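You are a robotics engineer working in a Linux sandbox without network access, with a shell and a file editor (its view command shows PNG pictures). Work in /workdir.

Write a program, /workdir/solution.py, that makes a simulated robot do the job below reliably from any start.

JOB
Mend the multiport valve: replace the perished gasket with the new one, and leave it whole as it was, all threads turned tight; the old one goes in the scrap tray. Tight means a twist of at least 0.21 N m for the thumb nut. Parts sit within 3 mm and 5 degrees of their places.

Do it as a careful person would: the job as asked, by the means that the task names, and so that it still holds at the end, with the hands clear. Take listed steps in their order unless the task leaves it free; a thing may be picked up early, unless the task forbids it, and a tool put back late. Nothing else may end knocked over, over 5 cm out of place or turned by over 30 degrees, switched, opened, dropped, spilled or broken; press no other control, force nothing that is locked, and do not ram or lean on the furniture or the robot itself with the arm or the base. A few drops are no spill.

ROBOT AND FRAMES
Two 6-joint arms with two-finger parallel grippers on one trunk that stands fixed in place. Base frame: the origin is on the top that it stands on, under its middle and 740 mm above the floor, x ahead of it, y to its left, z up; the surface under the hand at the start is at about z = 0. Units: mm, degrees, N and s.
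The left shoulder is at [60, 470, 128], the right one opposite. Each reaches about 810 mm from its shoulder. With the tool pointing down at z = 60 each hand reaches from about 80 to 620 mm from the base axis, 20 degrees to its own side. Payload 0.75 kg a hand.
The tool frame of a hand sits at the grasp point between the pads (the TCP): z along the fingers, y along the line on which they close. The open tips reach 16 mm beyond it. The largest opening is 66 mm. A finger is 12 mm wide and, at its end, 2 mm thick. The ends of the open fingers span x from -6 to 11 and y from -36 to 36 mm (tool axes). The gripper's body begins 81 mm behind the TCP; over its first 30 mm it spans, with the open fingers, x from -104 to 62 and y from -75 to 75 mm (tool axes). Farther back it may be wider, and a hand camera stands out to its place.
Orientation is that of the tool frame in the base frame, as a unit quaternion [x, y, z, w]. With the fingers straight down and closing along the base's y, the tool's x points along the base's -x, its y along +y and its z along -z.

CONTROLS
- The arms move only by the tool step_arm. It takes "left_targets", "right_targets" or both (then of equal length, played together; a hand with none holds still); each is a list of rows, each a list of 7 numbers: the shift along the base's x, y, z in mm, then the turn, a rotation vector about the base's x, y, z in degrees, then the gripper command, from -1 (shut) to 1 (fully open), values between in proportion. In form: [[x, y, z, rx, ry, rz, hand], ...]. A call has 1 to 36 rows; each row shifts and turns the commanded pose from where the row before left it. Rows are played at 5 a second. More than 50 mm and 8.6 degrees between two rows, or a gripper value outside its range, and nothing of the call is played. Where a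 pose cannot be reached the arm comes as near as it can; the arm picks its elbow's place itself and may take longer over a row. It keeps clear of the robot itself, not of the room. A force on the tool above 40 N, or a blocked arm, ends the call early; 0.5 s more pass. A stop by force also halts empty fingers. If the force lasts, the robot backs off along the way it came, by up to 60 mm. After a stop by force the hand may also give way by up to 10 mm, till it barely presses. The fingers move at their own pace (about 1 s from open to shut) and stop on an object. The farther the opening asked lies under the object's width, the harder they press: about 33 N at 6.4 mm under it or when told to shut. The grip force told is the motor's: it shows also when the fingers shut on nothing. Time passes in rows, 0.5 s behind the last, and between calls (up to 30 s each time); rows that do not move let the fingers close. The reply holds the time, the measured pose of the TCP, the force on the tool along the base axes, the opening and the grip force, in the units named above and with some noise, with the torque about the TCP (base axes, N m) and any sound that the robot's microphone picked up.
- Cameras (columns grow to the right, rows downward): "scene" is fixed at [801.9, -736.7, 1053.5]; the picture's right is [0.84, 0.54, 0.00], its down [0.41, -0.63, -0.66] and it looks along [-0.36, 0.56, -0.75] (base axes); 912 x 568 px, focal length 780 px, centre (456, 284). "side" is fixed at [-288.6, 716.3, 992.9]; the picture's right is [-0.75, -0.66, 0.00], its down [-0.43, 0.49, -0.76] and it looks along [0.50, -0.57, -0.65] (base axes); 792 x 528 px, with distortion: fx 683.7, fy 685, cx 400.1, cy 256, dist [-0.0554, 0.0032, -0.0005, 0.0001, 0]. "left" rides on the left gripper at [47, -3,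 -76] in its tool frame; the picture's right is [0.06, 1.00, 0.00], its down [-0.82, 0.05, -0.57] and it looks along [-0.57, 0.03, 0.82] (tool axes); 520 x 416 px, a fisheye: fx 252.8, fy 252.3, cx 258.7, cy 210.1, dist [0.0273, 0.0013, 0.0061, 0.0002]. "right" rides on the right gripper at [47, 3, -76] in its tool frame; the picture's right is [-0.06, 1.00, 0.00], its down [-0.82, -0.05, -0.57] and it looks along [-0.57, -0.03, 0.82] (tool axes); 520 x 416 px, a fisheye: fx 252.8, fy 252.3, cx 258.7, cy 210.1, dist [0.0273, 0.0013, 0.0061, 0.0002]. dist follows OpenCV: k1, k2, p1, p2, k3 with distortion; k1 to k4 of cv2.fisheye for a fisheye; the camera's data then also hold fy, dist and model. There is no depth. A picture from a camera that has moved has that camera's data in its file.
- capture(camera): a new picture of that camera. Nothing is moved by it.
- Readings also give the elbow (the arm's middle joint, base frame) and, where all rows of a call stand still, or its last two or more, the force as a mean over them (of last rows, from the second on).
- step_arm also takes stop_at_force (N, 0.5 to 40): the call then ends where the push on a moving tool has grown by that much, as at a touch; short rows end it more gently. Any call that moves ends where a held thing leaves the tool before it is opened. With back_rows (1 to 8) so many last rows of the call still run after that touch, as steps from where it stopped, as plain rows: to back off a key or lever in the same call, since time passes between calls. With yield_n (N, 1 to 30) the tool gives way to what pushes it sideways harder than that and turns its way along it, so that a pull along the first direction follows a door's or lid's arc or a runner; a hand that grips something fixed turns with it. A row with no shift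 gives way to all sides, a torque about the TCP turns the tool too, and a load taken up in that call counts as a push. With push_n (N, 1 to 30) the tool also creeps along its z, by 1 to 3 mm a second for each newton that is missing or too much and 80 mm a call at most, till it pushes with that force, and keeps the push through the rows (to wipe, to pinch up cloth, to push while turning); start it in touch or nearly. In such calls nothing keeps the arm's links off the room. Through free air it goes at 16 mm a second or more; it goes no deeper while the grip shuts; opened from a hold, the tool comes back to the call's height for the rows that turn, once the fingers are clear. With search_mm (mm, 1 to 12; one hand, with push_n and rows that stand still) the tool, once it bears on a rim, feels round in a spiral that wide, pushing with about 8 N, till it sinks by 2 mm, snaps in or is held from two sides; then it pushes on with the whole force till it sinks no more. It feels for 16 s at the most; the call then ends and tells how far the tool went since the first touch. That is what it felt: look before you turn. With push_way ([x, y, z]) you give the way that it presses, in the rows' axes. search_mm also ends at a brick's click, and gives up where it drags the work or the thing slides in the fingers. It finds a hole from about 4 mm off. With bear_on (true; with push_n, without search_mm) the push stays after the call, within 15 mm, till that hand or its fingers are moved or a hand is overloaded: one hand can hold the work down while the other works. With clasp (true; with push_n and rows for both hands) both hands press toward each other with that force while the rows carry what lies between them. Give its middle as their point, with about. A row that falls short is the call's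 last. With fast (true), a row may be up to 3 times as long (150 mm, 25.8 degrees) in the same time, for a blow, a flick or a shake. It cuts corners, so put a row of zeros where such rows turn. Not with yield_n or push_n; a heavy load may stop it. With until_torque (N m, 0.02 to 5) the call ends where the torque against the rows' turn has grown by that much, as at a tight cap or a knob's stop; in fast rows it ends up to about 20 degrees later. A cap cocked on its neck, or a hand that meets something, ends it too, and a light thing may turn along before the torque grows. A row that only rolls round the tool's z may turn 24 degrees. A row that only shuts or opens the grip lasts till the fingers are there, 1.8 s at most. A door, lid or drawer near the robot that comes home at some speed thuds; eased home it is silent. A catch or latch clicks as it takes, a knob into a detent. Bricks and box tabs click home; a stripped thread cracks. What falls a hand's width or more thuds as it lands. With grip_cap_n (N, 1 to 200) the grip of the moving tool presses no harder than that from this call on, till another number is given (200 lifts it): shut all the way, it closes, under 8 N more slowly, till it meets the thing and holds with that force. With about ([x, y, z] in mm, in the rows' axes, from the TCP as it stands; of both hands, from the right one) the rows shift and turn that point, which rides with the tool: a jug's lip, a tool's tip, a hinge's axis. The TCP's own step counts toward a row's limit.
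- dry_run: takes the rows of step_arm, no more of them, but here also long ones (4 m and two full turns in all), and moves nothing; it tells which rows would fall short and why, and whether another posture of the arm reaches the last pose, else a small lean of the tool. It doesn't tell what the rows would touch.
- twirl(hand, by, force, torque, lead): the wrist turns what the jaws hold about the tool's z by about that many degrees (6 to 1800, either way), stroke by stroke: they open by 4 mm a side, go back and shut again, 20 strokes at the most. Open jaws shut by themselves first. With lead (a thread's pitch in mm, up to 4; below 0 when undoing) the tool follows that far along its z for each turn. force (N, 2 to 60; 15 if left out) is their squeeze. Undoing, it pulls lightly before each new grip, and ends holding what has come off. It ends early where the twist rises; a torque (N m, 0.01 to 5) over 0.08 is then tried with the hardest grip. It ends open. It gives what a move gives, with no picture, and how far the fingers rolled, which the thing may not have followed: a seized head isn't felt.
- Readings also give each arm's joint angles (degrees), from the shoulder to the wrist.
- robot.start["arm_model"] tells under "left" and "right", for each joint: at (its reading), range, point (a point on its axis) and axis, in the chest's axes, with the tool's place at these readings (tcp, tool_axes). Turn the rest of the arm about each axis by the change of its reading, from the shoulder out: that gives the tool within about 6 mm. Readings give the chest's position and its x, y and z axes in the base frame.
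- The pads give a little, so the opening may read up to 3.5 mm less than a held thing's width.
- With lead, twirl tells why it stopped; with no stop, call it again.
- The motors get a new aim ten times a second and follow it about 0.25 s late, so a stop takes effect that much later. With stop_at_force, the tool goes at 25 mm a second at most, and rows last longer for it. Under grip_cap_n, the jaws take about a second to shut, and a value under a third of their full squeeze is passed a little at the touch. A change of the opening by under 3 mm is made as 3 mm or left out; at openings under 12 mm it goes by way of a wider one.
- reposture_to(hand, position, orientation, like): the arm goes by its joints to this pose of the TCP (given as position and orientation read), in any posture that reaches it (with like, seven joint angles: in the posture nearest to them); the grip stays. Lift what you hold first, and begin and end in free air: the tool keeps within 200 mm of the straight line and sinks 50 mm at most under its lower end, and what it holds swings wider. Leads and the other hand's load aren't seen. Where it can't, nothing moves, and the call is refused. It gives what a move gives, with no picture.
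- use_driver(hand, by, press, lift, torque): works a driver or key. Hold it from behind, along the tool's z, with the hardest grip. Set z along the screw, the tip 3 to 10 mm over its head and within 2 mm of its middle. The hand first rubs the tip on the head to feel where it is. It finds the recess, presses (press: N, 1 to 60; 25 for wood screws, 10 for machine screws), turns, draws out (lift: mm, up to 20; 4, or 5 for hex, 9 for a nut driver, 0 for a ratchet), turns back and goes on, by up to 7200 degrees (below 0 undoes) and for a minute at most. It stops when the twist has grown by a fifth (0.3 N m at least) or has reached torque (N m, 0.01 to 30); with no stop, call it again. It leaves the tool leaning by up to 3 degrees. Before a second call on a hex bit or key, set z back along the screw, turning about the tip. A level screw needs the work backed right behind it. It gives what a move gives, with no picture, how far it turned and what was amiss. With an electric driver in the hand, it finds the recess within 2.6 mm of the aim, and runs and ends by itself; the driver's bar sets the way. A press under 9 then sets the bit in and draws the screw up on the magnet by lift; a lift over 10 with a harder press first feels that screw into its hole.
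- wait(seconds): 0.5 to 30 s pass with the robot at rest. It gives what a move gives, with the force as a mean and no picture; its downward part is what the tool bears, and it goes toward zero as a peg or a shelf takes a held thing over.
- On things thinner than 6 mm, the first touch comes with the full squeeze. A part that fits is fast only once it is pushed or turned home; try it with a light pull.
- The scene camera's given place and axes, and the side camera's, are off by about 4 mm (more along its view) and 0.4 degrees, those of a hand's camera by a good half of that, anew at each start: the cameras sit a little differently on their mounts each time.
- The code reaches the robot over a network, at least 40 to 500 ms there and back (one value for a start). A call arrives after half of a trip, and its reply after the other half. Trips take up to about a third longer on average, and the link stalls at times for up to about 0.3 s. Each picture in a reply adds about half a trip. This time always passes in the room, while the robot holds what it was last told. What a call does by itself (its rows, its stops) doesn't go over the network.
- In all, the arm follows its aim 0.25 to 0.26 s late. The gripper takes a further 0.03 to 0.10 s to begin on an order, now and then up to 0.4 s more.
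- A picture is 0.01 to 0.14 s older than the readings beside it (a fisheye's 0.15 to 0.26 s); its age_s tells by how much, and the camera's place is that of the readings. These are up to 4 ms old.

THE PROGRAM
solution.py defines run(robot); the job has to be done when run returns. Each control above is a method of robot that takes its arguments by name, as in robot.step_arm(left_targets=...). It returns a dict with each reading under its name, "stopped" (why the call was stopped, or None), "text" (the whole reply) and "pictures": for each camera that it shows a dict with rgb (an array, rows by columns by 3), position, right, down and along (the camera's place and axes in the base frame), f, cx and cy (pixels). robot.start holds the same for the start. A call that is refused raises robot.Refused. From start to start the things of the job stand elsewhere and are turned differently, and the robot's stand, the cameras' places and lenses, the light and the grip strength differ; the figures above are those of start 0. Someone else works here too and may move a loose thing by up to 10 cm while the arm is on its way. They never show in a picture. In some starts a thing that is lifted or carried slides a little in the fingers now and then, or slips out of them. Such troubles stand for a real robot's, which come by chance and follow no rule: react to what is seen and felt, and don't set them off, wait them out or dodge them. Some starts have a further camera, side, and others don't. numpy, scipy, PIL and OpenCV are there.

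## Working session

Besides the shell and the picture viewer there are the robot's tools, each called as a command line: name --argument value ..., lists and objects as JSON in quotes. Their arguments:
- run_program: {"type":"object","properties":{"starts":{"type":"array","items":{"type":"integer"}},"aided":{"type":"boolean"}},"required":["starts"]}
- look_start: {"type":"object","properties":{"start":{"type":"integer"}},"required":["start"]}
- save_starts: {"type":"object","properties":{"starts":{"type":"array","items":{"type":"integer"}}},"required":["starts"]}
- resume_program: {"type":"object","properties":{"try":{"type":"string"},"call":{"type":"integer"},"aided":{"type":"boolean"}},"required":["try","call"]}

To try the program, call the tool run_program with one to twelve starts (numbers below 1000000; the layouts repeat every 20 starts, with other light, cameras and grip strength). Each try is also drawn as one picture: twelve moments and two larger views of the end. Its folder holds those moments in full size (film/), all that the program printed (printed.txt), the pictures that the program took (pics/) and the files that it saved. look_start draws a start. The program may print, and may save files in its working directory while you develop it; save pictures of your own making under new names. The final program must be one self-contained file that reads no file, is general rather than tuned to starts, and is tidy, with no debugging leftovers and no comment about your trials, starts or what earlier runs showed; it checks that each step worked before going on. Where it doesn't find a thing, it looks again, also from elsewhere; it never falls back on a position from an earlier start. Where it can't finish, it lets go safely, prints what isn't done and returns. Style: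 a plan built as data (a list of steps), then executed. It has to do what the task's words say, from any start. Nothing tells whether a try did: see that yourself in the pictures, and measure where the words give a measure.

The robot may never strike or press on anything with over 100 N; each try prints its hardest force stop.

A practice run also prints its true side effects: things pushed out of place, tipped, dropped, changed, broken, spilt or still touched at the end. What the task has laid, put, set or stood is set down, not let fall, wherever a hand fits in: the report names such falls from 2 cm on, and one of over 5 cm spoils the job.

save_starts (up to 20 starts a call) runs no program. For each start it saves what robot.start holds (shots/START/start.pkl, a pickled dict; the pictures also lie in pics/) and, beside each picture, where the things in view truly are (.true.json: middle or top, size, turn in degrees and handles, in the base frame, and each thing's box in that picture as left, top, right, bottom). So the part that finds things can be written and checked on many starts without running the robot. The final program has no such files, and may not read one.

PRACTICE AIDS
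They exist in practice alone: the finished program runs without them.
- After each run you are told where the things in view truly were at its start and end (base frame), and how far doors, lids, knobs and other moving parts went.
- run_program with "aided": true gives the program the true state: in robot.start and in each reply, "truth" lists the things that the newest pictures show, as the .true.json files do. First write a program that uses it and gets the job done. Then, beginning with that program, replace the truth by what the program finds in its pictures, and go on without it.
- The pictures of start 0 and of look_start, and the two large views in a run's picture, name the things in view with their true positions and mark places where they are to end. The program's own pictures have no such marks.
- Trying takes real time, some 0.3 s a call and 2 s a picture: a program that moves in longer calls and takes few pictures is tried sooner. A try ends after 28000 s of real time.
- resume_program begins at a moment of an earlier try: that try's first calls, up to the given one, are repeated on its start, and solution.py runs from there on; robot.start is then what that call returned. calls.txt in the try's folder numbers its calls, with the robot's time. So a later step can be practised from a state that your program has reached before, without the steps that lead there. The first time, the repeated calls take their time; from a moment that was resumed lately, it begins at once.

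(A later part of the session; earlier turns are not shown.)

run_program --starts '[0,1,2,3,4,5,6,7,8,11,13,15]' --aided true

```text
start 0: the program ran to its end; ended at 1736 s after 654 calls; force stops 0; side effects: none; picture: runs/026_start0/film.png
truly, at the start (base frame, mm): new gasket middle [360.0, 193.0, 16.0], turned -106.0 degrees; valve cover middle [308.0, 0.0, 100.0], turned -90.0 degrees; thumb nut middle [374.0, 0.0, 104.0], turned -90.0 degrees; thumb nut middle [255.0, 76.0, 104.0], turned -90.0 degrees; thumb nut middle [254.0, -76.0, 104.0], turned -90.0 degrees; selector lever middle [264.0, 0.0, 139.0], turned -90.0 degrees; valve scrap top [392.0, -216.0, 4.0], turned -117.0 degrees; packing card middle [360.0, 193.0, 6.0], turned -116.0 degrees; scrap tray middle [392.0, -216.0, 16.0], turned -117.0 degrees; leaflet middle [622.0, 90.0, 133.0], turned -93.0 degrees
truly, at the end (base frame, mm): valve cover middle [309.0, 0.0, 100.0], turned -90.0 degrees; thumb nut middle [374.0, 0.0, 104.0], turned 40.0 degrees; thumb nut middle [255.0, 76.0, 104.0], turned 51.0 degrees; thumb nut middle [254.0, -76.0, 104.0], turned 21.0 degrees; selector lever middle [265.0, 2.0, 139.0], turned -93.0 degrees; perished gasket middle [392.0, -217.0, 8.0], turned -90.0 degrees; valve scrap top [394.0, -215.0, 4.0], turned -117.0 degrees; scrap tray middle [394.0, -215.0, 16.0], turned -117.0 degrees; packing card middle [360.0, 193.0, 6.0], turned -116.0 degrees
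reached the end #654 t=1736 real 1054

start 1: the program ran to its end; ended at 690 s after 243 calls; force stops 0; side effects: none; picture: runs/026_start1/film.png
truly, at the start (base frame, mm): new gasket middle [211.0, 283.0, 16.0], turned -119.0 degrees; valve cover middle [158.0, 50.0, 100.0], turned -90.0 degrees; thumb nut middle [224.0, 50.0, 104.0], turned -90.0 degrees; thumb nut middle [105.0, 126.0, 104.0], turned -90.0 degrees; thumb nut middle [105.0, -26.0, 104.0], turned -90.0 degrees; selector lever middle [114.0, 50.0, 139.0], turned -90.0 degrees; valve scrap top [129.0, -236.0, 4.0], turned -128.0 degrees; packing card middle [211.0, 283.0, 6.0], turned -129.0 degrees; leaflet middle [465.0, 65.0, 133.0], turned -96.0 degrees; scrap tray middle [129.0, -236.0, 16.0], turned -128.0 degrees
truly, at the end (base frame, mm): new gasket middle [211.0, 283.0, 16.0], turned -119.0 degrees; valve rotor middle [140.0, 49.0, 110.0], turned -90.0 degrees; valve cover middle [158.0, 50.0, 100.0], turned -90.0 degrees; thumb nut middle [302.0, 174.0, 23.0], turned 98.0 degrees; thumb nut middle [321.0, 116.0, 23.0], turned -35.0 degrees; thumb nut middle [107.0, -42.0, 14.0], turned -26.0 degrees; selector lever middle [313.0, 428.0, 9.0], turned -90.0 degrees; valve scrap top [129.0, -236.0, 4.0], turned -128.0 degrees; packing card middle [211.0, 283.0, 6.0], turned -129.0 degrees; scrap tray middle [129.0, -236.0, 16.0], turned -128.0 degrees
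unscrew nut 3: the fingers have lost nut 3
park nut 3: no grasp takes the nut 3 to its place
park nut 3: no grasp takes the nut 3 to its place
park nut 3: no grasp takes the nut 3 to its place
park nut 3: no grasp takes the nut 3 to its place
park nut 3: no grasp takes the nut 3 to its place
Not done from step 7

start 2: the program ran to its end; ended at 1828 s after 675 calls; force stops 0; side effects: none; picture: runs/026_start2/film.png
truly, at the start (base frame, mm): new gasket middle [142.0, 255.0, 16.0], turned -100.0 degrees; valve cover middle [158.0, 0.0, 100.0], turned -90.0 degrees; thumb nut middle [224.0, 0.0, 104.0], turned -90.0 degrees; thumb nut middle [105.0, 76.0, 104.0], turned -90.0 degrees; thumb nut middle [104.0, -76.0, 104.0], turned -90.0 degrees; selector lever middle [114.0, 0.0, 139.0], turned -90.0 degrees; valve scrap top [131.0, -189.0, 4.0], turned -88.0 degrees; leaflet middle [496.0, -25.0, 133.0], turned -87.0 degrees; packing card middle [142.0, 255.0, 6.0], turned -110.0 degrees; scrap tray middle [131.0, -189.0, 16.0], turned -88.0 degrees
truly, at the end (base frame, mm): new gasket middle [141.0, 0.0, 73.0], turned -18.0 degrees; valve cover middle [158.0, -1.0, 100.0], turned -90.0 degrees; thumb nut middle [224.0, 0.0, 104.0], turned 1.0 degrees; thumb nut middle [105.0, 76.0, 104.0], turned -54.0 degrees; thumb nut middle [104.0, -76.0, 104.0], turned 126.0 degrees; selector lever middle [114.0, 0.0, 139.0], turned -89.0 degrees; perished gasket middle [131.0, -190.0, 8.0], turned -15.0 degrees; valve scrap top [131.0, -190.0, 4.0], turned -88.0 degrees; packing card middle [142.0, 255.0, 6.0], turned -110.0 degrees; scrap tray middle [131.0, -190.0, 16.0], turned -88.0 degrees
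reached the end #675 t=1828 real 1138

start 3: the program ran to its end; ended at 1638 s after 652 calls; force stops 0; side effects: none; picture: runs/026_start3/film.png
truly, at the start (base frame, mm): new gasket middle [348.0, 163.0, 16.0], turned -47.0 degrees; valve cover middle [258.0, 0.0, 100.0], turned -90.0 degrees; thumb nut middle [324.0, 0.0, 104.0], turned -90.0 degrees; thumb nut middle [205.0, 76.0, 104.0], turned -90.0 degrees; thumb nut middle [205.0, -76.0, 104.0], turned -90.0 degrees; selector lever middle [214.0, 0.0, 139.0], turned -90.0 degrees; valve scrap top [236.0, -319.0, 4.0], turned -56.0 degrees; packing card middle [348.0, 163.0, 6.0], turned -57.0 degrees; scrap tray middle [236.0, -319.0, 16.0], turned -56.0 degrees; leaflet middle [596.0, -19.0, 133.0], turned -83.0 degrees
truly, at the end (base frame, mm): new gasket middle [240.0, 0.0, 73.0], turned -90.0 degrees; valve rotor middle [240.0, 0.0, 110.0], turned -89.0 degrees; valve cover middle [258.0, 0.0, 100.0], turned -90.0 degrees; thumb nut middle [324.0, 0.0, 104.0], turned 51.0 degrees; thumb nut middle [205.0, 76.0, 104.0], turned 18.0 degrees; thumb nut middle [205.0, -76.0, 104.0], turned 71.0 degrees; selector lever middle [215.0, 0.0, 139.0], turned -89.0 degrees; perished gasket middle [234.0, -318.0, 8.0], turned -90.0 degrees; valve scrap top [237.0, -317.0, 4.0], turned -56.0 degrees; scrap tray middle [237.0, -317.0, 16.0], turned -56.0 degrees; packing card middle [348.0, 163.0, 6.0], turned -57.0 degrees
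reached the end #652 t=1638 real 998

start 4: the program ran to its end; ended at 1716 s after 652 calls; force stops 0; side effects: none; picture: runs/026_start4/film.png
truly, at the start (base frame, mm): new gasket middle [188.0, 271.0, 16.0], turned -81.0 degrees; valve cover middle [208.0, 0.0, 100.0], turned -90.0 degrees; thumb nut middle [274.0, 0.0, 104.0], turned -90.0 degrees; thumb nut middle [155.0, 76.0, 104.0], turned -90.0 degrees; thumb nut middle [154.0, -76.0, 104.0], turned -90.0 degrees; selector lever middle [164.0, 0.0, 139.0], turned -90.0 degrees; valve scrap top [169.0, -233.0, 4.0], turned -129.0 degrees; leaflet middle [516.0, 87.0, 133.0], turned -108.0 degrees; packing card middle [188.0, 271.0, 6.0], turned -91.0 degrees; scrap tray middle [169.0, -233.0, 16.0], turned -129.0 degrees
truly, at the end (base frame, mm): new gasket middle [190.0, 0.0, 73.0], turned -90.0 degrees; valve rotor middle [190.0, 0.0, 110.0], turned -90.0 degrees; valve cover middle [208.0, 0.0, 100.0], turned -90.0 degrees; thumb nut middle [274.0, 0.0, 104.0], turned 35.0 degrees; thumb nut middle [155.0, 76.0, 104.0], turned 84.0 degrees; thumb nut middle [154.0, -76.0, 104.0], turned 16.0 degrees; selector lever middle [164.0, 0.0, 139.0], turned -89.0 degrees; perished gasket middle [167.0, -233.0, 8.0], turned -105.0 degrees; valve scrap top [170.0, -231.0, 4.0], turned -129.0 degrees; packing card middle [188.0, 271.0, 6.0], turned -91.0 degrees; scrap tray middle [170.0, -231.0, 16.0], turned -129.0 degrees
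reached the end #652 t=1716 real 1023

start 5: the program ran to its end; ended at 1964 s after 734 calls; force stops 0; side effects: none; picture: runs/026_start5/film.png
truly, at the start (base frame, mm): new gasket middle [173.0, 269.0, 16.0], turned -66.0 degrees; valve cover middle [158.0, 50.0, 100.0], turned -90.0 degrees; thumb nut middle [224.0, 50.0, 104.0], turned -90.0 degrees; thumb nut middle [105.0, 126.0, 104.0], turned -90.0 degrees; thumb nut middle [105.0, -26.0, 104.0], turned -90.0 degrees; selector lever middle [114.0, 50.0, 139.0], turned -90.0 degrees; valve scrap top [176.0, -177.0, 4.0], turned -101.0 degrees; packing card middle [173.0, 269.0, 6.0], turned -76.0 degrees; leaflet middle [466.0, 21.0, 133.0], turned -88.0 degrees; scrap tray middle [176.0, -177.0, 16.0], turned -101.0 degrees
truly, at the end (base frame, mm): new gasket middle [141.0, 49.0, 73.0], turned -18.0 degrees; valve cover middle [157.0, 50.0, 100.0], turned -90.0 degrees; thumb nut middle [224.0, 50.0, 104.0], turned 106.0 degrees; thumb nut middle [105.0, 126.0, 104.0], turned -79.0 degrees; thumb nut middle [105.0, -26.0, 104.0], turned 24.0 degrees; selector lever middle [114.0, 50.0, 139.0], turned -90.0 degrees; perished gasket middle [176.0, -177.0, 8.0], turned -30.0 degrees; valve scrap top [176.0, -177.0, 4.0], turned -101.0 degrees; packing card middle [174.0, 270.0, 6.0], turned -76.0 degrees; scrap tray middle [176.0, -177.0, 16.0], turned -101.0 degrees
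scrap old gasket: the fingers missed the old gasket
reached the end #734 t=1964 real 1192

start 6: the program ran to its end; ended at 1264 s after 490 calls; force stops 0; side effects: none; picture: runs/026_start6/film.png
truly, at the start (base frame, mm): new gasket middle [330.0, 341.0, 16.0], turned -100.0 degrees; valve cover middle [258.0, 50.0, 100.0], turned -90.0 degrees; thumb nut middle [324.0, 50.0, 104.0], turned -90.0 degrees; thumb nut middle [205.0, 126.0, 104.0], turned -90.0 degrees; thumb nut middle [205.0, -26.0, 104.0], turned -90.0 degrees; selector lever middle [214.0, 50.0, 139.0], turned -90.0 degrees; valve scrap top [200.0, -208.0, 4.0], turned -123.0 degrees; packing card middle [330.0, 341.0, 6.0], turned -110.0 degrees; scrap tray middle [200.0, -208.0, 16.0], turned -123.0 degrees; leaflet middle [572.0, -4.0, 133.0], turned -91.0 degrees
truly, at the end (base frame, mm): new gasket middle [240.0, 49.0, 73.0], turned -162.0 degrees; valve rotor middle [240.0, 50.0, 110.0], turned -90.0 degrees; valve cover middle [258.0, 49.0, 100.0], turned -90.0 degrees; thumb nut middle [324.0, 50.0, 104.0], turned 6.0 degrees; thumb nut middle [476.0, 256.0, 23.0], turned -143.0 degrees; thumb nut middle [353.0, -102.0, 23.0], turned 14.0 degrees; selector lever middle [161.0, 279.0, 9.0], turned -137.0 degrees; perished gasket middle [201.0, -209.0, 8.0], turned -60.0 degrees; valve scrap top [201.0, -207.0, 4.0], turned -123.0 degrees; packing card middle [330.0, 341.0, 6.0], turned -110.0 degrees; scrap tray middle [201.0, -207.0, 16.0], turned -123.0 degrees
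fit_in nut 2: no grasp takes the nut 2 to its place
fit_in nut 2: no grasp takes the nut 2 to its place
fit_in nut 2: no grasp takes the nut 2 to its place
fit_in nut 2: no grasp takes the nut 2 to its place
fit_in nut 2: no grasp takes the nut 2 to its place
Not done from step 16

start 7: the program ran to its end; ended at 1922 s after 723 calls; force stops 0; side effects: none; picture: runs/026_start7/film.png
truly, at the start (base frame, mm): new gasket middle [352.0, 239.0, 16.0], turned -65.0 degrees; valve cover middle [308.0, 0.0, 100.0], turned -90.0 degrees; thumb nut middle [374.0, 0.0, 104.0], turned -90.0 degrees; thumb nut middle [255.0, 76.0, 104.0], turned -90.0 degrees; thumb nut middle [254.0, -76.0, 104.0], turned -90.0 degrees; selector lever middle [264.0, 0.0, 139.0], turned -90.0 degrees; valve scrap top [303.0, -261.0, 4.0], turned -80.0 degrees; packing card middle [352.0, 239.0, 6.0], turned -75.0 degrees; scrap tray middle [303.0, -261.0, 16.0], turned -80.0 degrees; leaflet middle [603.0, 103.0, 133.0], turned -83.0 degrees
truly, at the end (base frame, mm): new gasket middle [290.0, -1.0, 73.0], turned -90.0 degrees; valve rotor middle [290.0, 0.0, 110.0], turned -94.0 degrees; valve cover middle [308.0, 0.0, 100.0], turned -90.0 degrees; thumb nut middle [374.0, 0.0, 104.0], turned 81.0 degrees; thumb nut middle [255.0, 76.0, 104.0], turned 19.0 degrees; thumb nut middle [254.0, -76.0, 104.0], turned 1.0 degrees; selector lever middle [264.0, 0.0, 139.0], turned -90.0 degrees; perished gasket middle [304.0, -260.0, 8.0], turned -90.0 degrees; valve scrap top [304.0, -260.0, 4.0], turned -80.0 degrees; scrap tray middle [304.0, -260.0, 16.0], turned -80.0 degrees; packing card middle [353.0, 240.0, 6.0], turned -74.0 degrees
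fit_in lever: the lever does not sit in its place
fit_in lever: the lever does not sit in its place
reached the end #723 t=1922 real 1192

start 8: the program ran to its end; ended at 1944 s after 720 calls; force stops 0; side effects: none; picture: runs/026_start8/film.png
truly, at the start (base frame, mm): new gasket middle [182.0, 247.0, 16.0], turned -64.0 degrees; valve cover middle [158.0, 50.0, 100.0], turned -90.0 degrees; thumb nut middle [224.0, 50.0, 104.0], turned -90.0 degrees; thumb nut middle [105.0, 126.0, 104.0], turned -90.0 degrees; thumb nut middle [104.0, -26.0, 104.0], turned -90.0 degrees; selector lever middle [115.0, 50.0, 139.0], turned -90.0 degrees; valve scrap top [209.0, -268.0, 4.0], turned -115.0 degrees; leaflet middle [444.0, 165.0, 133.0], turned -93.0 degrees; packing card middle [182.0, 247.0, 6.0], turned -74.0 degrees; scrap tray middle [209.0, -268.0, 16.0], turned -115.0 degrees
truly, at the end (base frame, mm): new gasket middle [140.0, 49.0, 73.0], turned -18.0 degrees; valve cover middle [158.0, 50.0, 100.0], turned -90.0 degrees; thumb nut middle [224.0, 50.0, 104.0], turned 1.0 degrees; thumb nut middle [105.0, 126.0, 104.0], turned 46.0 degrees; thumb nut middle [104.0, -26.0, 104.0], turned 128.0 degrees; selector lever middle [114.0, 50.0, 139.0], turned -90.0 degrees; perished gasket middle [210.0, -268.0, 8.0], turned -30.0 degrees; valve scrap top [210.0, -266.0, 4.0], turned -115.0 degrees; scrap tray middle [210.0, -266.0, 16.0], turned -115.0 degrees; packing card middle [181.0, 247.0, 6.0], turned -74.0 degrees; leaflet middle [444.0, 165.0, 133.0], turned -93.0 degrees
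fit_in lever: the lever does not sit in its place
reached the end #720 t=1944 real 1185

start 11: the program ran to its end; ended at 1709 s after 646 calls; force stops 0; side effects: none; picture: runs/026_start11/film.png
truly, at the start (base frame, mm): new gasket middle [277.0, 148.0, 16.0], turned -50.0 degrees; valve cover middle [308.0, -50.0, 100.0], turned -90.0 degrees; thumb nut middle [374.0, -50.0, 104.0], turned -90.0 degrees; thumb nut middle [255.0, 26.0, 104.0], turned -90.0 degrees; thumb nut middle [254.0, -126.0, 104.0], turned -90.0 degrees; selector lever middle [264.0, -50.0, 139.0], turned -90.0 degrees; valve scrap top [407.0, -218.0, 4.0], turned -58.0 degrees; packing card middle [277.0, 148.0, 6.0], turned -60.0 degrees; scrap tray middle [407.0, -218.0, 16.0], turned -58.0 degrees; leaflet middle [642.0, 0.0, 133.0], turned -93.0 degrees
truly, at the end (base frame, mm): new gasket middle [291.0, -50.0, 73.0], turned -16.0 degrees; valve rotor middle [290.0, -50.0, 110.0], turned -88.0 degrees; valve cover middle [309.0, -49.0, 100.0], turned -90.0 degrees; thumb nut middle [374.0, -50.0, 104.0], turned 175.0 degrees; thumb nut middle [255.0, 26.0, 104.0], turned 3.0 degrees; thumb nut middle [254.0, -126.0, 104.0], turned -9.0 degrees; selector lever middle [265.0, -51.0, 139.0], turned -88.0 degrees; perished gasket middle [406.0, -220.0, 8.0], turned -90.0 degrees; valve scrap top [408.0, -218.0, 4.0], turned -58.0 degrees; scrap tray middle [408.0, -218.0, 16.0], turned -58.0 degrees; packing card middle [278.0, 148.0, 6.0], turned -60.0 degrees
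reached the end #646 t=1709 real 1037

start 13: the program ran to its end; ended at 1812 s after 634 calls; force stops 0; side effects: none; picture: runs/026_start13/film.png
truly, at the start (base frame, mm): new gasket middle [260.0, 120.0, 16.0], turned -61.0 degrees; valve cover middle [258.0, -50.0, 100.0], turned -90.0 degrees; thumb nut middle [324.0, -50.0, 104.0], turned -90.0 degrees; thumb nut middle [205.0, 26.0, 104.0], turned -90.0 degrees; thumb nut middle [205.0, -126.0, 104.0], turned -90.0 degrees; selector lever middle [214.0, -50.0, 139.0], turned -90.0 degrees; valve scrap top [276.0, -277.0, 4.0], turned -128.0 degrees; packing card middle [260.0, 120.0, 6.0], turned -71.0 degrees; scrap tray middle [276.0, -277.0, 16.0], turned -128.0 degrees; leaflet middle [568.0, 47.0, 133.0], turned -91.0 degrees
truly, at the end (base frame, mm): new gasket middle [240.0, -50.0, 73.0], turned -18.0 degrees; valve rotor middle [240.0, -50.0, 110.0], turned -92.0 degrees; valve cover middle [258.0, -49.0, 100.0], turned -90.0 degrees; thumb nut middle [324.0, -50.0, 104.0], turned 37.0 degrees; thumb nut middle [205.0, 26.0, 104.0], turned 35.0 degrees; thumb nut middle [204.0, -126.0, 104.0], turned 3.0 degrees; selector lever middle [214.0, -49.0, 139.0], turned -91.0 degrees; perished gasket middle [276.0, -276.0, 8.0], turned -120.0 degrees; valve scrap top [277.0, -276.0, 4.0], turned -128.0 degrees; scrap tray middle [277.0, -276.0, 16.0], turned -128.0 degrees
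reached the end #634 t=1812 real 1095

start 15: the program ran to its end; ended at 1826 s after 668 calls; force stops 0; side effects: none; picture: runs/026_start15/film.png
truly, at the start (base frame, mm): new gasket middle [228.0, 228.0, 16.0], turned -78.0 degrees; valve cover middle [208.0, -50.0, 100.0], turned -90.0 degrees; thumb nut middle [274.0, -50.0, 104.0], turned -90.0 degrees; thumb nut middle [155.0, 26.0, 104.0], turned -90.0 degrees; thumb nut middle [154.0, -126.0, 104.0], turned -90.0 degrees; selector lever middle [164.0, -50.0, 139.0], turned -90.0 degrees; valve scrap top [259.0, -288.0, 4.0], turned -101.0 degrees; scrap tray middle [259.0, -288.0, 16.0], turned -101.0 degrees; leaflet middle [542.0, 12.0, 133.0], turned -78.0 degrees; packing card middle [228.0, 228.0, 6.0], turned -88.0 degrees
truly, at the end (base frame, mm): new gasket middle [190.0, -50.0, 73.0], turned -90.0 degrees; valve rotor middle [190.0, -50.0, 110.0], turned -88.0 degrees; valve cover middle [208.0, -51.0, 100.0], turned -90.0 degrees; thumb nut middle [274.0, -50.0, 104.0], turned 33.0 degrees; thumb nut middle [155.0, 26.0, 104.0], turned 63.0 degrees; thumb nut middle [154.0, -126.0, 104.0], turned 65.0 degrees; selector lever middle [165.0, -51.0, 139.0], turned -89.0 degrees; perished gasket middle [260.0, -288.0, 8.0], turned -120.0 degrees; valve scrap top [260.0, -287.0, 4.0], turned -101.0 degrees; scrap tray middle [260.0, -287.0, 16.0], turned -101.0 degrees; packing card middle [228.0, 227.0, 6.0], turned -88.0 degrees
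fit_in cover: stopped in row 7 (left hand): the held thing left the tool; the commanded pose is now the measured one
reached the end #668 t=1826 real 1088
```

```bash
cd /workdir; ls; wc -l dev/*.py | tail -60; ls runs | tail -20
```

```text
dev
pics
runs
shots
solution.py
start0
    66 dev/hand.py
    42 dev/harness.py
   553 dev/job.py
   500 dev/job_v1.py
    28 dev/lagan.py
    14 dev/lagan2.py
    25 dev/model0.py
    21 dev/model1.py
    33 dev/model2.py
    14 dev/mont.py
    21 dev/offl.py
    25 dev/ov.py
   106 dev/parts.py
   188 dev/room.py
   180 dev/room_v1.py
    12 dev/show.py
   142 dev/solid.py
    20 dev/t1.py
    28 dev/t10.py
    29 dev/t11.py
    16 dev/t12.py
    18 dev/t13.py
    16 dev/t14.py
    29 dev/t15.py
     5 dev/t16.py
    21 dev/t17.py
    15 dev/t2.py
    32 dev/t20.py
    17 dev/t21.py
    20 dev/t22.py
    25 dev/t23.py
    20 dev/t24.py
     8 dev/t25.py
    11 dev/t26.py
    20 dev/t27.py
    31 dev/t28.py
    14 dev/t29.py
    11 dev/t3.py
     8 dev/t30.py
    21 dev/t31.py
    31 dev/t4.py
    53 dev/t5.py
    14 dev/t6.py
    44 dev/t7.py
    20 dev/t8.py
    27 dev/t9.py
    19 dev/x1.py
    48 dev/x10.py
    42 dev/x11.py
    54 dev/x12.py
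    20 dev/x2.py
    24 dev/x3.py
    38 dev/x4.py
    25 dev/x5.py
    34 dev/x6.py
    31 dev/x7.py
    25 dev/x8.py
    52 dev/x9.py
    31 dev/xcommon.py
  4250 total
021_start3
022_start0
022_start1
022_start12
022_start3
023_start12
024_start12
025_start12
026_start0
026_start1
026_start11
026_start13
026_start15
026_start2
026_start3
026_start4
026_start5
026_start6
026_start7
026_start8
```

```bash
cd /workdir; cat dev/job.py
```

```text
from room import *


# ---------------------------------------------------------------- looking

DOUBTS = {"fixed": None, "seated": (0.8, 0.8, 0.4, 0.3, 0.3, 1.5), "loose": (4, 4, 1.5, 0.7, 0.7, 4),
          "astray": (4, 4, 4, 4, 4, 4), "held": (2.5, 1, 2.5, 2, 4, 2)}
OUTLOOKS = [(170, 240), (380, 240), (330, 450)]  # places on each arm's side from which the bench is seen


class Scout:
    """Moves the hands about and keeps the room's record true to what their cameras show."""

    def __init__(self, robot):
        self.robot, self.view, self.arms = robot, None, [Arm(robot, side) for side in ("left", "right")]
        self.room, self.busy = Room(self.arms), None
        self.parts, self.body = self.room.parts, self.room.parts["body"]

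    def travel(self, arm, q):
        """Take an arm to these joint angles, once the other is out of its way."""
        if self.busy not in (None, arm):
            self.retire(self.busy)
        self.busy = arm
        arm.follow(self.room.route(arm, q), rest=2)

    def retire(self, arm):
        self.travel(arm, arm.solve(pose((290, 490 * arm.outward, 260)) @ DOWN))
        self.busy = None

    def visit(self, arm, point, away, roll=0.0):
        """Point the hand at a place from that far away, if it can be done."""
        q = self.room.vantage(arm, point, away, roll)
        if q is not None:
            arm.opening = 0.0 if arm.load else OPEN
            self.travel(arm, q)
        return q is not None

    def look(self, arm, target=None, rough=False):
        """Fit what is near the hand to a new picture, and give the parts that are where they were thought to be.

        The valve's body corrects the arm's readings; the poses of the target and of the load are renewed.
        """
        view = self.view = arm.view()
        if arm.load:
            arm.load.T = arm.T @ arm.hold
        note_view(self, arm)  # DEV
        things = {part: Thing(part.kind.solids, part.T, DOUBTS[part.state],
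                              pivot=inv(arm.hold) @ pose((0, 0, part.kind.pad)) if part is arm.load else part.kind.middle(part.T))
                  for part in self.parts.values() if part.state != "lost" and part.name not in ("robot", "leaflet")
                  and norm(part.T[:2, 3] - view.T[:2, 3]) < 330}
        if not any(thing.edges for thing in things.values()):
            return set()
        doubt, reaches = [2, 2, 2, 0.7, 0.7, 0.7], (10, 6, 4, 2.5, 2)
        if rough:
            bounds = self.body.T[:2, 3:] + [-70, 70]
            shown = candidates(view, VALVE.solids, VALVE.paints, [yaw_of(self.body.T)], bounds, 1)[0][0]
            view.T = self.body.T @ inv(shown) @ view.T
            doubt, reaches = [12, 12, 8, 4, 4, 4], (16, 12, 8, 5, 3, 2)
        fit(view, list(things.values()), doubt, reaches, inv(arm.mount))
        for part in things.keys() & {target, arm.load}:
            if things[part].support < 0.7:
                wide = Thing(part.kind.solids, part.T, 3 * things[part].doubt, pivot=things[part].pivot)
                others = [Thing(other.solids, other.T, None, False) for other in things.values() if other is not things[part]]
                fit(view, [wide, *others], None, (30, 22, 16, 10, 6, 4, 2.5, 2))
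                say("wide", part.name, things[part].support, wide.support)  # DEV
                things[part] = wide if wide.support > things[part].support + 0.1 else things[part]
        seen = {part for part, thing in things.items() if thing.support > 0.42 and thing.seen > 15}
        before = arm.T  # DEV
        if self.body in seen and things[self.body].seen > 60:
            arm.learn(view.T @ inv(arm.mount), view.covariance)
        shift = arm.T @ arm.mount @ inv(view.T)
        note_look(self, arm, things, shift, before, target)  # DEV
        view.T = arm.T @ arm.mount
        for part in seen & {target, arm.load}:
            part.T = shift @ things[part].T
        if arm.load in seen:
            arm.hold = inv(arm.T) @ arm.load.T
        return seen

    def seat_of(self, part):
        return self.body.T @ SEATS[part.name]

    def misfit(self, part, seat):
        """How far a part is from its seat: sideways, upward, tilted and turned."""
        d = inv(seat) @ part.T
        return norm(d[:2, 3]), d[2, 3], tilt_of(d), wrap(yaw_of(d), part.kind.period) if part.kind.period else 0.0

    def spot(self, part, aim):
        """Look in the last picture for a lost part round a place: on the table, on the valve and in its seat."""
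        view, kind = self.view, part.kind
        known = [other for other in self.parts.values() if other.state != "lost" and other.name not in ("robot", "leaflet")]
        guessed = [guess for level in ((0, 12) if kind.packing else (0,))
                   for guess in guesses(view, kind, aim[:2, None] + [-170, 170], level)]
        at_valve = part.name in SEATS and norm(part.T[:2, 3] - self.body.T[:2, 3]) < 200
        if at_valve:
            seat = raised(self.seat_of(part), min(part.turns, THREAD))
            guessed += [(seat, 0.5), (pose(seat[:3, 3], part.T[:3, :3]), 0.5)]
            for level in (seat[2, 3] + 12, 107 if self.parts["cover"].state == "seated" else 80):
                guessed += guesses(view, kind, self.body.T[:2, 3:] + [-90, 90], level, 2)
        thing = find(view, kind, guessed, [Thing(other.kind.solids, other.T, None, False) for other in known],
                     [other.T for other in known if other.kind is kind])
        note_spot(self, part, thing)  # DEV
        if thing is None:
            return False
        part.T, part.state = thing.T, "astray" if thing.T[2, 3] > 15 or tilt_of(thing.T) > 15 else "loose"
        if at_valve and part.name in NUTS:
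            aside, up, tilt, _ = self.misfit(part, self.seat_of(part))
            if aside < 3 and abs(up) < THREAD + 3 and tilt < 6:
                part.state, part.turns = "seated", up
        if kind.packing and 6 < part.T[2, 3] < 20:
            self.parts["card"].T, self.parts["card"].state = flat(*part.T[:2, 3]), "fixed"
        return True

    def locate(self, part):
        """Look for a lost part round where it was last, then all over the bench."""
        last = part.T[:3, 3] * [1, 1, 0]
        aims = [last] + [last + polar(110, angle) for angle in (45, 135, 225, 315)]
        aims += [np.array([x, side * y, 0.0]) for side in (1, -1) for x, y in OUTLOOKS]
        for aim in aims:
            arms = [arm for arm in self.arms if arm.load] or sorted(self.arms, key=lambda a: norm(aim - a.shoulder))
            for arm in arms:
                if self.visit(arm, aim, 240):
                    self.look(arm)
                    if self.spot(part, aim):
                        return
                    break
        raise Trouble(f"the {part.name} is not to be found")

    def find_valve(self):
        def views():
            for camera in ("scene", "side"):
                if camera in self.robot.start["pictures"]:
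                    yield View(self.robot.capture(camera=camera)["pictures"][camera])
            for arm in self.arms:
                if self.visit(arm, (220, 40 * arm.outward, 0), 330):
                    yield arm.view()

        for view in views():
            valve = find(view, VALVE, guesses(view, VALVE, BENCH))
            if valve:
                self.body.T, self.body.state = flat(*valve.T[:2, 3], 0, yaw_of(valve.T)), "fixed"
                for name in SEATS.keys() - {"new gasket"}:
                    self.parts[name].T, self.parts[name].state = self.body.T @ SEATS[name], "seated"
                return
        raise Trouble("the valve is not to be found")

    def calibrate(self, arm):
        """Learn the error of an arm's readings from three views of the valve."""
        count = 0
        for away, roll in ((130, 0), (90, 80), (60, -80), (110, 130), (80, -130), (160, 40)):
            if count < 3 and self.visit(arm, raised(self.body.T, 148)[:3, 3], away, roll):
                count += self.body in self.look(arm, rough=not count)
        if count < 3:
            raise Trouble(f"the {arm.side} camera does not show the valve")

    def recentre(self, arm):
        """Put down to the first sight of the valve what an arm has taken for the shift of its stand."""
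        for part in self.room.standing(self.parts["robot"]):
            part.T = flat(*-arm.error[6:8]) @ part.T
        arm.error[6:8] = 0

    def survey(self):
        """Find the valve, tune both arms on it, and map the rest of the bench."""
        for arm in self.arms:
            self.busy = None
            self.retire(arm)
            shots = [(View(self.robot.start["pictures"][arm.side]), OPEN), (arm.view(), arm.gap)]
            arm.mount = fit_mount(shots, mount_of(arm.side))
        self.find_valve()
        for arm in self.arms:
            self.calibrate(arm)
            if arm is self.arms[0]:
                self.recentre(arm)
            for x, y in OUTLOOKS:
                aim = np.array([x, y * arm.outward, 0.0])
                if self.visit(arm, aim, 300):
                    self.look(arm)
                    self.room.floor.add(self.view)
                    for name in ("new gasket", "tray"):
                        if self.parts[name].state == "lost":
                            self.spot(self.parts[name], aim)
        leaflet = self.room.floor.leaflet()
        if leaflet is not None:
            self.parts["leaflet"].T, self.parts["leaflet"].state = leaflet, "fixed"
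        for name in ("new gasket", "tray"):
            if self.parts[name].state == "lost":
                self.locate(self.parts[name])


# ---------------------------------------------------------------- handling

TIGHT = 0.36  # N m at the wrist, which leaves well over the twist asked for once its friction is taken off


class Spanner:
    """A hand round a thumb nut. It keeps count of how many turns the nut is from tight."""

    def __init__(self, arm, nut, seat, grasp, yaw):
        self.arm, self.nut, self.seat, self.grasp, self.yaw = arm, nut, seat, grasp, yaw

    def pose(self, yaw, turns):
        return self.seat @ flat(0, 0, np.clip(turns, 0, THREAD), yaw) @ self.grasp

    def swing(self, to, opening, **options):
        """Go round the nut to a yaw; with shut fingers the nut turns too."""
        arm, nut, shut, start = self.arm, self.nut, not opening, self.yaw
        yaws = np.linspace(start, to, int(abs(to - start) / 8) + 2)[1:]
        if shut and arm.opening:
            arm.settle(self.pose(start, nut.turns), 2.0, 3.0)
        arm.opening = opening
        stopped = arm.follow(arm.trace([self.pose(yaw, nut.turns + shut * (yaw - start) / 360) for yaw in yaws]),
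                             touching=shut, **options)
        middle = (start + to) / 2
        self.yaw = middle + wrap(yaw_of(inv(self.seat) @ arm.T @ inv(self.grasp)) - middle)
        nut.turns += shut * (self.yaw - start) / 360
        note_swing(self, shut, stopped)  # DEV
        if shut and abs(arm.gap - nut.kind.width) > 4:
            raise Trouble(f"the fingers have lost {nut.name}")
        return stopped


class Mechanic(Scout):
    """The steps of the job. Each starts from the room as it is, so it can be tried again."""

    def approach(self, part, ways):
        """Bring an open hand over a part, and see that the part is still there.

        The grasp is to serve for the first of the ways that can be gone; each gives an arm's goals for the part.
        """
        for _ in range(5):
            if part.state == "lost":
                self.locate(part)
            choice = next(filter(None, (self.room.choose(part, goals) for goals in ways)), None)
            if choice is None:
                raise Trouble(f"no grasp takes the {part.name} to its place")
            arm, grasp, q = choice
            arm.opening, was = part.kind.opening, part.T
            self.travel(arm, q)
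            if part not in self.look(arm, part):
                part.state = "lost"
            elif norm(twist(inv(was) @ part.T)) < 10:
                return arm, grasp
        raise Trouble(f"the {part.name} does not stay in sight")

    def take(self, arm, part, grasp):
        """Go down to a part and shut the fingers on it."""
        arm.move(raised(part.T @ grasp, 2), rest=1)
        arm.settle(part.T @ grasp, 0.9, 1.3)
        arm.relax()
        arm.grip(0.0)
        note_arm(self, arm, "took", part)  # DEV
        if not 0.8 * part.kind.width - 1 < arm.gap < 1.05 * part.kind.width + 1.3:
            raise Trouble(f"the fingers missed the {part.name}")
        arm.load, arm.hold, part.state = part, inv(arm.T) @ part.T, "held"

    def pick(self, part, ways):
        """Take a part and lift it, with a pull that grows by steps till it comes away."""
        arm, grasp = self.approach(part, ways)
        state = part.state
        self.take(arm, part, grasp)
        low = arm.T
        for pull in (6, 11, 16, 22):
            arm.move(raised(low, pull), 3.0, 1, touching=True)
            if arm.T[2, 3] - low[2, 3] > 3.5:
                arm.move(raised(low, part.kind.lift), 5.0)
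                return self.check_load(arm)
        self.release(arm, state)
        if part.name in NUTS:
            part.state, part.turns = "seated", THREAD - 0.8
        raise Trouble(f"the {part.name} does not come away")

    def check_load(self, arm):
        """See how the load lies in the fingers now."""
        part = arm.load
        if arm.gap < 0.5 * part.kind.width:
            raise Trouble(f"the {part.name} has slipped out")
        if part not in self.look(arm):
            raise Trouble(f"the {part.name} is not seen in the fingers")

    def carry(self, part, goals):
        """Bring a part over one of its goals; where no grasp serves for that, by way of the table."""
        ways = [goals] + [partial(self.room.spots, part, rest) for rest in part.kind.rests[:2]]
        for _ in range(4):
            if part.state != "held":
                self.pick(part, ways)
            arm = self.busy
            options = ((way, self.room.deliver(arm, part, inv(arm.hold), way(arm), 0.3)) for way in ways)
            way, found = next((option for option in options if option[1]), (None, None))
            if found is None:
                break
            self.travel(arm, found[1])
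            self.check_load(arm)
            if way is goals:
                return arm, found[0]
            self.set_down(arm, found[0])
        raise Trouble(f"the {part.name} cannot be taken to its place")

    def height(self, arm, goal):
        return (arm.T @ arm.hold)[2, 3] - goal[2, 3]

    def sink(self, arm, goal, start, end):
        """Lower the load between two heights over its goal, in short steps; tell whether it came to bear."""
        behind = 0.0
        for height in np.linspace(start, end, int(np.ceil((start - end) / 2.2)) + 1)[1:]:
            arm.move(raised(goal, height) @ inv(arm.hold), 2.3, 1, touching=True)
            note_sink(self, arm, goal, height)  # DEV
            before, behind = behind, self.height(arm, goal) - height
            if behind > 3.2 and behind > before + 1.2 > 2.2:
                return True
        return False

    def release(self, arm, state="loose"):
        """Let go of the load, and see from above how it has come to lie."""
        part = arm.load
        arm.relax()
        part.T, part.state, arm.load = arm.T @ arm.hold, state, None
        arm.grip(part.kind.opening)
        arm.move(raised(arm.T, 36), 6.0)
        if part not in self.look(arm, part):
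            part.state = "lost"

    def set_down(self, arm, goal):
        part = arm.load
        arm.move(raised(goal, 5) @ inv(arm.hold), rest=1)
        if not self.sink(arm, goal, 5, -12) or self.height(arm, goal) > 5:
            raise Trouble(f"the {part.name} does not come to stand")
        self.release(arm, "loose" if tilt_of(goal) < 15 else "astray")
        if part.state == "lost":
            self.locate(part)

    def enter(self, arm, goal, mouth):
        """Line the load up over a height at which it enters something, and lower it in; if it bears, feel for the way."""
        for _ in range(3):
            arm.move(raised(goal, mouth + 4) @ inv(arm.hold), 5.0)
            self.check_load(arm)
            arm.settle(raised(goal, mouth + 2.5) @ inv(arm.hold), 0.5, 1.3, arm.hold[:3, 3])
            self.sink(arm, goal, mouth + 2.5, mouth - 6)
            if self.height(arm, goal) > mouth - 2.5:
                arm.relax()
                arm.press(5, 3, search_mm=4)
            if self.height(arm, goal) < mouth - 2.5:
                return
        raise Trouble(f"the {arm.load.name} does not go in")

    def reach_round(self, nut):
        """Put an open hand round a nut. Gives its spanner, the ends of its strokes and the pose by which it came."""
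        seat = self.seat_of(nut)
        sweep = self.room.sweep(nut, seat)
        if sweep is None:
            raise Trouble(f"{nut.name} cannot be turned")
        arm, grasp, (lo, hi) = sweep
        yaw = (lo + hi) / 2
        spanner = Spanner(arm, nut, seat, grasp, yaw)
        stroke = spanner.pose(yaw, nut.turns)
        for lean in sum(LEANS, ()):
            entry = stroke @ pose((0, 0, nut.kind.pad), turn("y", lean)) @ pose((0, 0, -nut.kind.pad))
            q = self.room.reach(arm, nut, entry)
            if q is not None:
                arm.opening = nut.kind.opening
                self.travel(arm, q)
                if nut not in self.look(arm, nut) or self.misfit(nut, seat)[0] > 4:
                    nut.state = "lost"
                    raise Trouble(f"{nut.name} is not on its stud")
                arm.move(entry, rest=1)
                if lean:
                    arm.move(stroke, rest=1)
                return spanner, lo, hi, inv(stroke) @ entry
        raise Trouble(f"the hand cannot get round {nut.name}")

    def leave(self, spanner, yaw, entry):
        arm, nut = spanner.arm, spanner.nut
        arm.relax()
        spanner.swing(yaw, nut.kind.opening)
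        nut.T = raised(spanner.seat, np.clip(nut.turns, 0, THREAD))
        entry = spanner.pose(yaw, nut.turns) @ entry
        arm.move(entry, rest=0)
        arm.move(raised(entry, 34), 6.0)

    # -- the steps

    def unscrew(self, name):
        nut = self.parts[name]
        if nut.state == "lost":
            self.locate(nut)
        if nut.state != "seated" or nut.turns > THREAD:
            return
        spanner, lo, hi, entry = self.reach_round(nut)
        for _ in range(int(8 * 360 / (hi - lo)) + 2):
            if nut.turns < THREAD + 0.35:
                spanner.swing(lo, nut.kind.opening)
                spanner.swing(min(hi, lo + 360 * (THREAD + 0.5 - nut.turns)), 0.0, grip_cap_n=200)
        self.leave(spanner, (lo + hi) / 2, entry)

    def park(self, name):
        part = self.parts[name]
        if name in NUTS:
            self.unscrew(name)
        self.set_down(*self.carry(part, partial(self.room.spots, part, part.kind.rests[0])))

    def scrap(self, name):
        part, tray = self.parts[name], self.parts["tray"]

        def goals(_):
            return [[flat(*tray.T[:2, 3], 4, yaw) for yaw in range(0, 360, 15)]]

        for _ in range(3):
            if tray.state == "lost":
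                self.locate(tray)
            arm, goal = self.carry(part, goals)
            if tray not in self.look(arm, tray):
                tray.state = "lost"
            elif norm(tray.T[:2, 3] - goal[:2, 3]) < 12:
                self.set_down(arm, pose((*tray.T[:2, 3], 4), goal[:3, :3]))
                if norm(part.T[:2, 3] - tray.T[:2, 3]) < 30:
                    return
        raise Trouble(f"the {name} is not in the tray")

    def fit_in(self, name):
        part = self.parts[name]
        part.turns = THREAD if name in NUTS else 0.0
        seat = raised(self.seat_of(part), part.turns)
        if name == "lever":
            seat[:2, 3] = self.parts["rotor"].T[:2, 3]
        arm, goal = self.carry(part, lambda _: [[seat @ flat(0, 0, 0, yaw)
                                                 for yaw in np.arange(0, 360, part.kind.period or 15)]])
        for mouth in part.kind.mouths:
            self.enter(arm, goal, mouth)
        arm.heard = ""
        if self.height(arm, goal) > 4:
            arm.move(raised(goal, 3) @ inv(arm.hold), 3.0, 1, touching=True)
        self.sink(arm, goal, self.height(arm, goal), -5)
        for force in (14, 20, 28):
            if name == "lever" and "snap" not in arm.heard:
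                arm.press(force, 14)
                note_sink(self, arm, goal, force)  # DEV
        snapped = name != "lever" or "snap" in arm.heard
        self.release(arm)
        aside, up, tilt, yaw = self.misfit(part, seat)
        say("misfit", name, aside, up, tilt, yaw, snapped)  # DEV
        if part.state == "lost" or not snapped or aside > 2.4 or abs(up) > 2.4 or tilt > 3 or abs(yaw) > 3.5:
            raise Trouble(f"the {name} does not sit in its place")
        part.T, part.state = seat @ flat(0, 0, 0, yaw_of(inv(seat) @ part.T)), "seated"

    def screw(self, name):
        nut = self.parts[name]
        if nut.state == "lost":
            self.locate(nut)
        if nut.state != "seated":
            self.fit_in(name)
        spanner, lo, hi, entry = self.reach_round(nut)
        arm, tight = spanner.arm, False
        for _ in range(int(9 * 360 / (hi - lo)) + 4):
            spanner.swing(hi, nut.kind.opening)
            if spanner.swing(lo, 0.0, grip_cap_n=24, until_torque=0.2) or -arm.wrist_torque > 0.2:
                for _ in range(6):
                    if not tight and spanner.yaw > lo + 4:
                        spanner.swing(max(lo, spanner.yaw - 9), 0.0, grip_cap_n=200)
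                        tight = -arm.wrist_torque > TIGHT
            if tight:
                break
        self.leave(spanner, (lo + hi) / 2, entry)
        nut.state = "loose"
        seen = nut in self.look(arm, nut)
        nut.state = "seated"
        up = self.misfit(nut, spanner.seat)[1]
        say("screwed", name, nut.turns, up, tight)  # DEV
        if not (tight and seen and up < 2):
            nut.turns = np.clip(up, 0.0, THREAD)
            if tight and seen:
                self.unscrew(name)
                nut.state = "loose"
            raise Trouble(f"{name} is not tight")

    def align(self, name):
        """Turn the rotor by its stem till its arrow points as it did."""
        part = self.parts[name]
        seat = self.seat_of(part)
        for _ in range(4):
            arm, grasp = self.approach(part, [lambda _: [[seat]]])
            yaw = self.misfit(part, seat)[3]
            say("rotor yaw", yaw)  # DEV
            if abs(yaw) < 2:
                return
            self.take(arm, part, grasp)
            arm.move(part.T @ flat(0, 0, 0, -yaw) @ inv(arm.hold), 4.0, touching=True)
            self.release(arm, "seated")
        raise Trouble(f"the {name} does not point as it did")

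    def clear_hands(self):
        if self.busy:
            self.retire(self.busy)

    # -- troubles

    def recover(self):
        """After a trouble: note a load that is gone, free the fingers and back off upward."""
        arm = self.busy
        if arm is None:
            return
        arm.relax()
        if arm.load and arm.gap < 0.5 * arm.load.kind.width:
            arm.load.T, arm.load.state, arm.load = arm.T @ arm.hold, "lost", None
        if not arm.load:
            arm.grip(min(OPEN, max(arm.opening, arm.gap + 14 * (not arm.opening))))
        if arm.T[2, 3] < 230:
            arm.follow(list(np.linspace(arm.q, arm.lifted(arm.q, 36), 8)[1:]), rest=2)

    def attempt(self, step, *names):
        """Try a step a few times; tell whether it was done."""
        for tries in range(5):
            try:
                if tries:
                    self.recover()
                step(self, *names)
                return True
            except (Trouble, self.robot.Refused) as trouble:
                print(f"{step.__name__} {' '.join(names)}: {trouble}")
        return False

    def give_up(self):
        """Lay down what is held and take the hands away."""
        self.attempt(Mechanic.recover)
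        for arm in self.arms:
            if arm.load:
                self.attempt(Mechanic.park, arm.load.name)
        self.attempt(Mechanic.clear_hands)


PLAN = [
    (Mechanic.survey,),
    (Mechanic.park, "lever"),
    *[(step, nut) for nut in NUTS for step in (Mechanic.unscrew, Mechanic.park)],
    (Mechanic.park, "cover"),
    (Mechanic.park, "rotor"),
    (Mechanic.scrap, "old gasket"),
    (Mechanic.fit_in, "new gasket"),
    (Mechanic.fit_in, "rotor"),
    (Mechanic.fit_in, "cover"),
    *[(step, nut) for nut in NUTS for step in (Mechanic.fit_in, Mechanic.screw)],
    (Mechanic.align, "rotor"),
    (Mechanic.fit_in, "lever"),
    (Mechanic.clear_hands,),
]


def run(robot):
    mechanic = Mechanic(robot)
    for done, step in enumerate(PLAN):
        if not mechanic.attempt(*step):
            mechanic.give_up()
            print("Not done:", "; ".join(" ".join([action.__name__, *names]) for action, *names in PLAN[done:]))
            return
    print("The valve is whole again, with the new gasket in it; the old one is in the tray.")
```

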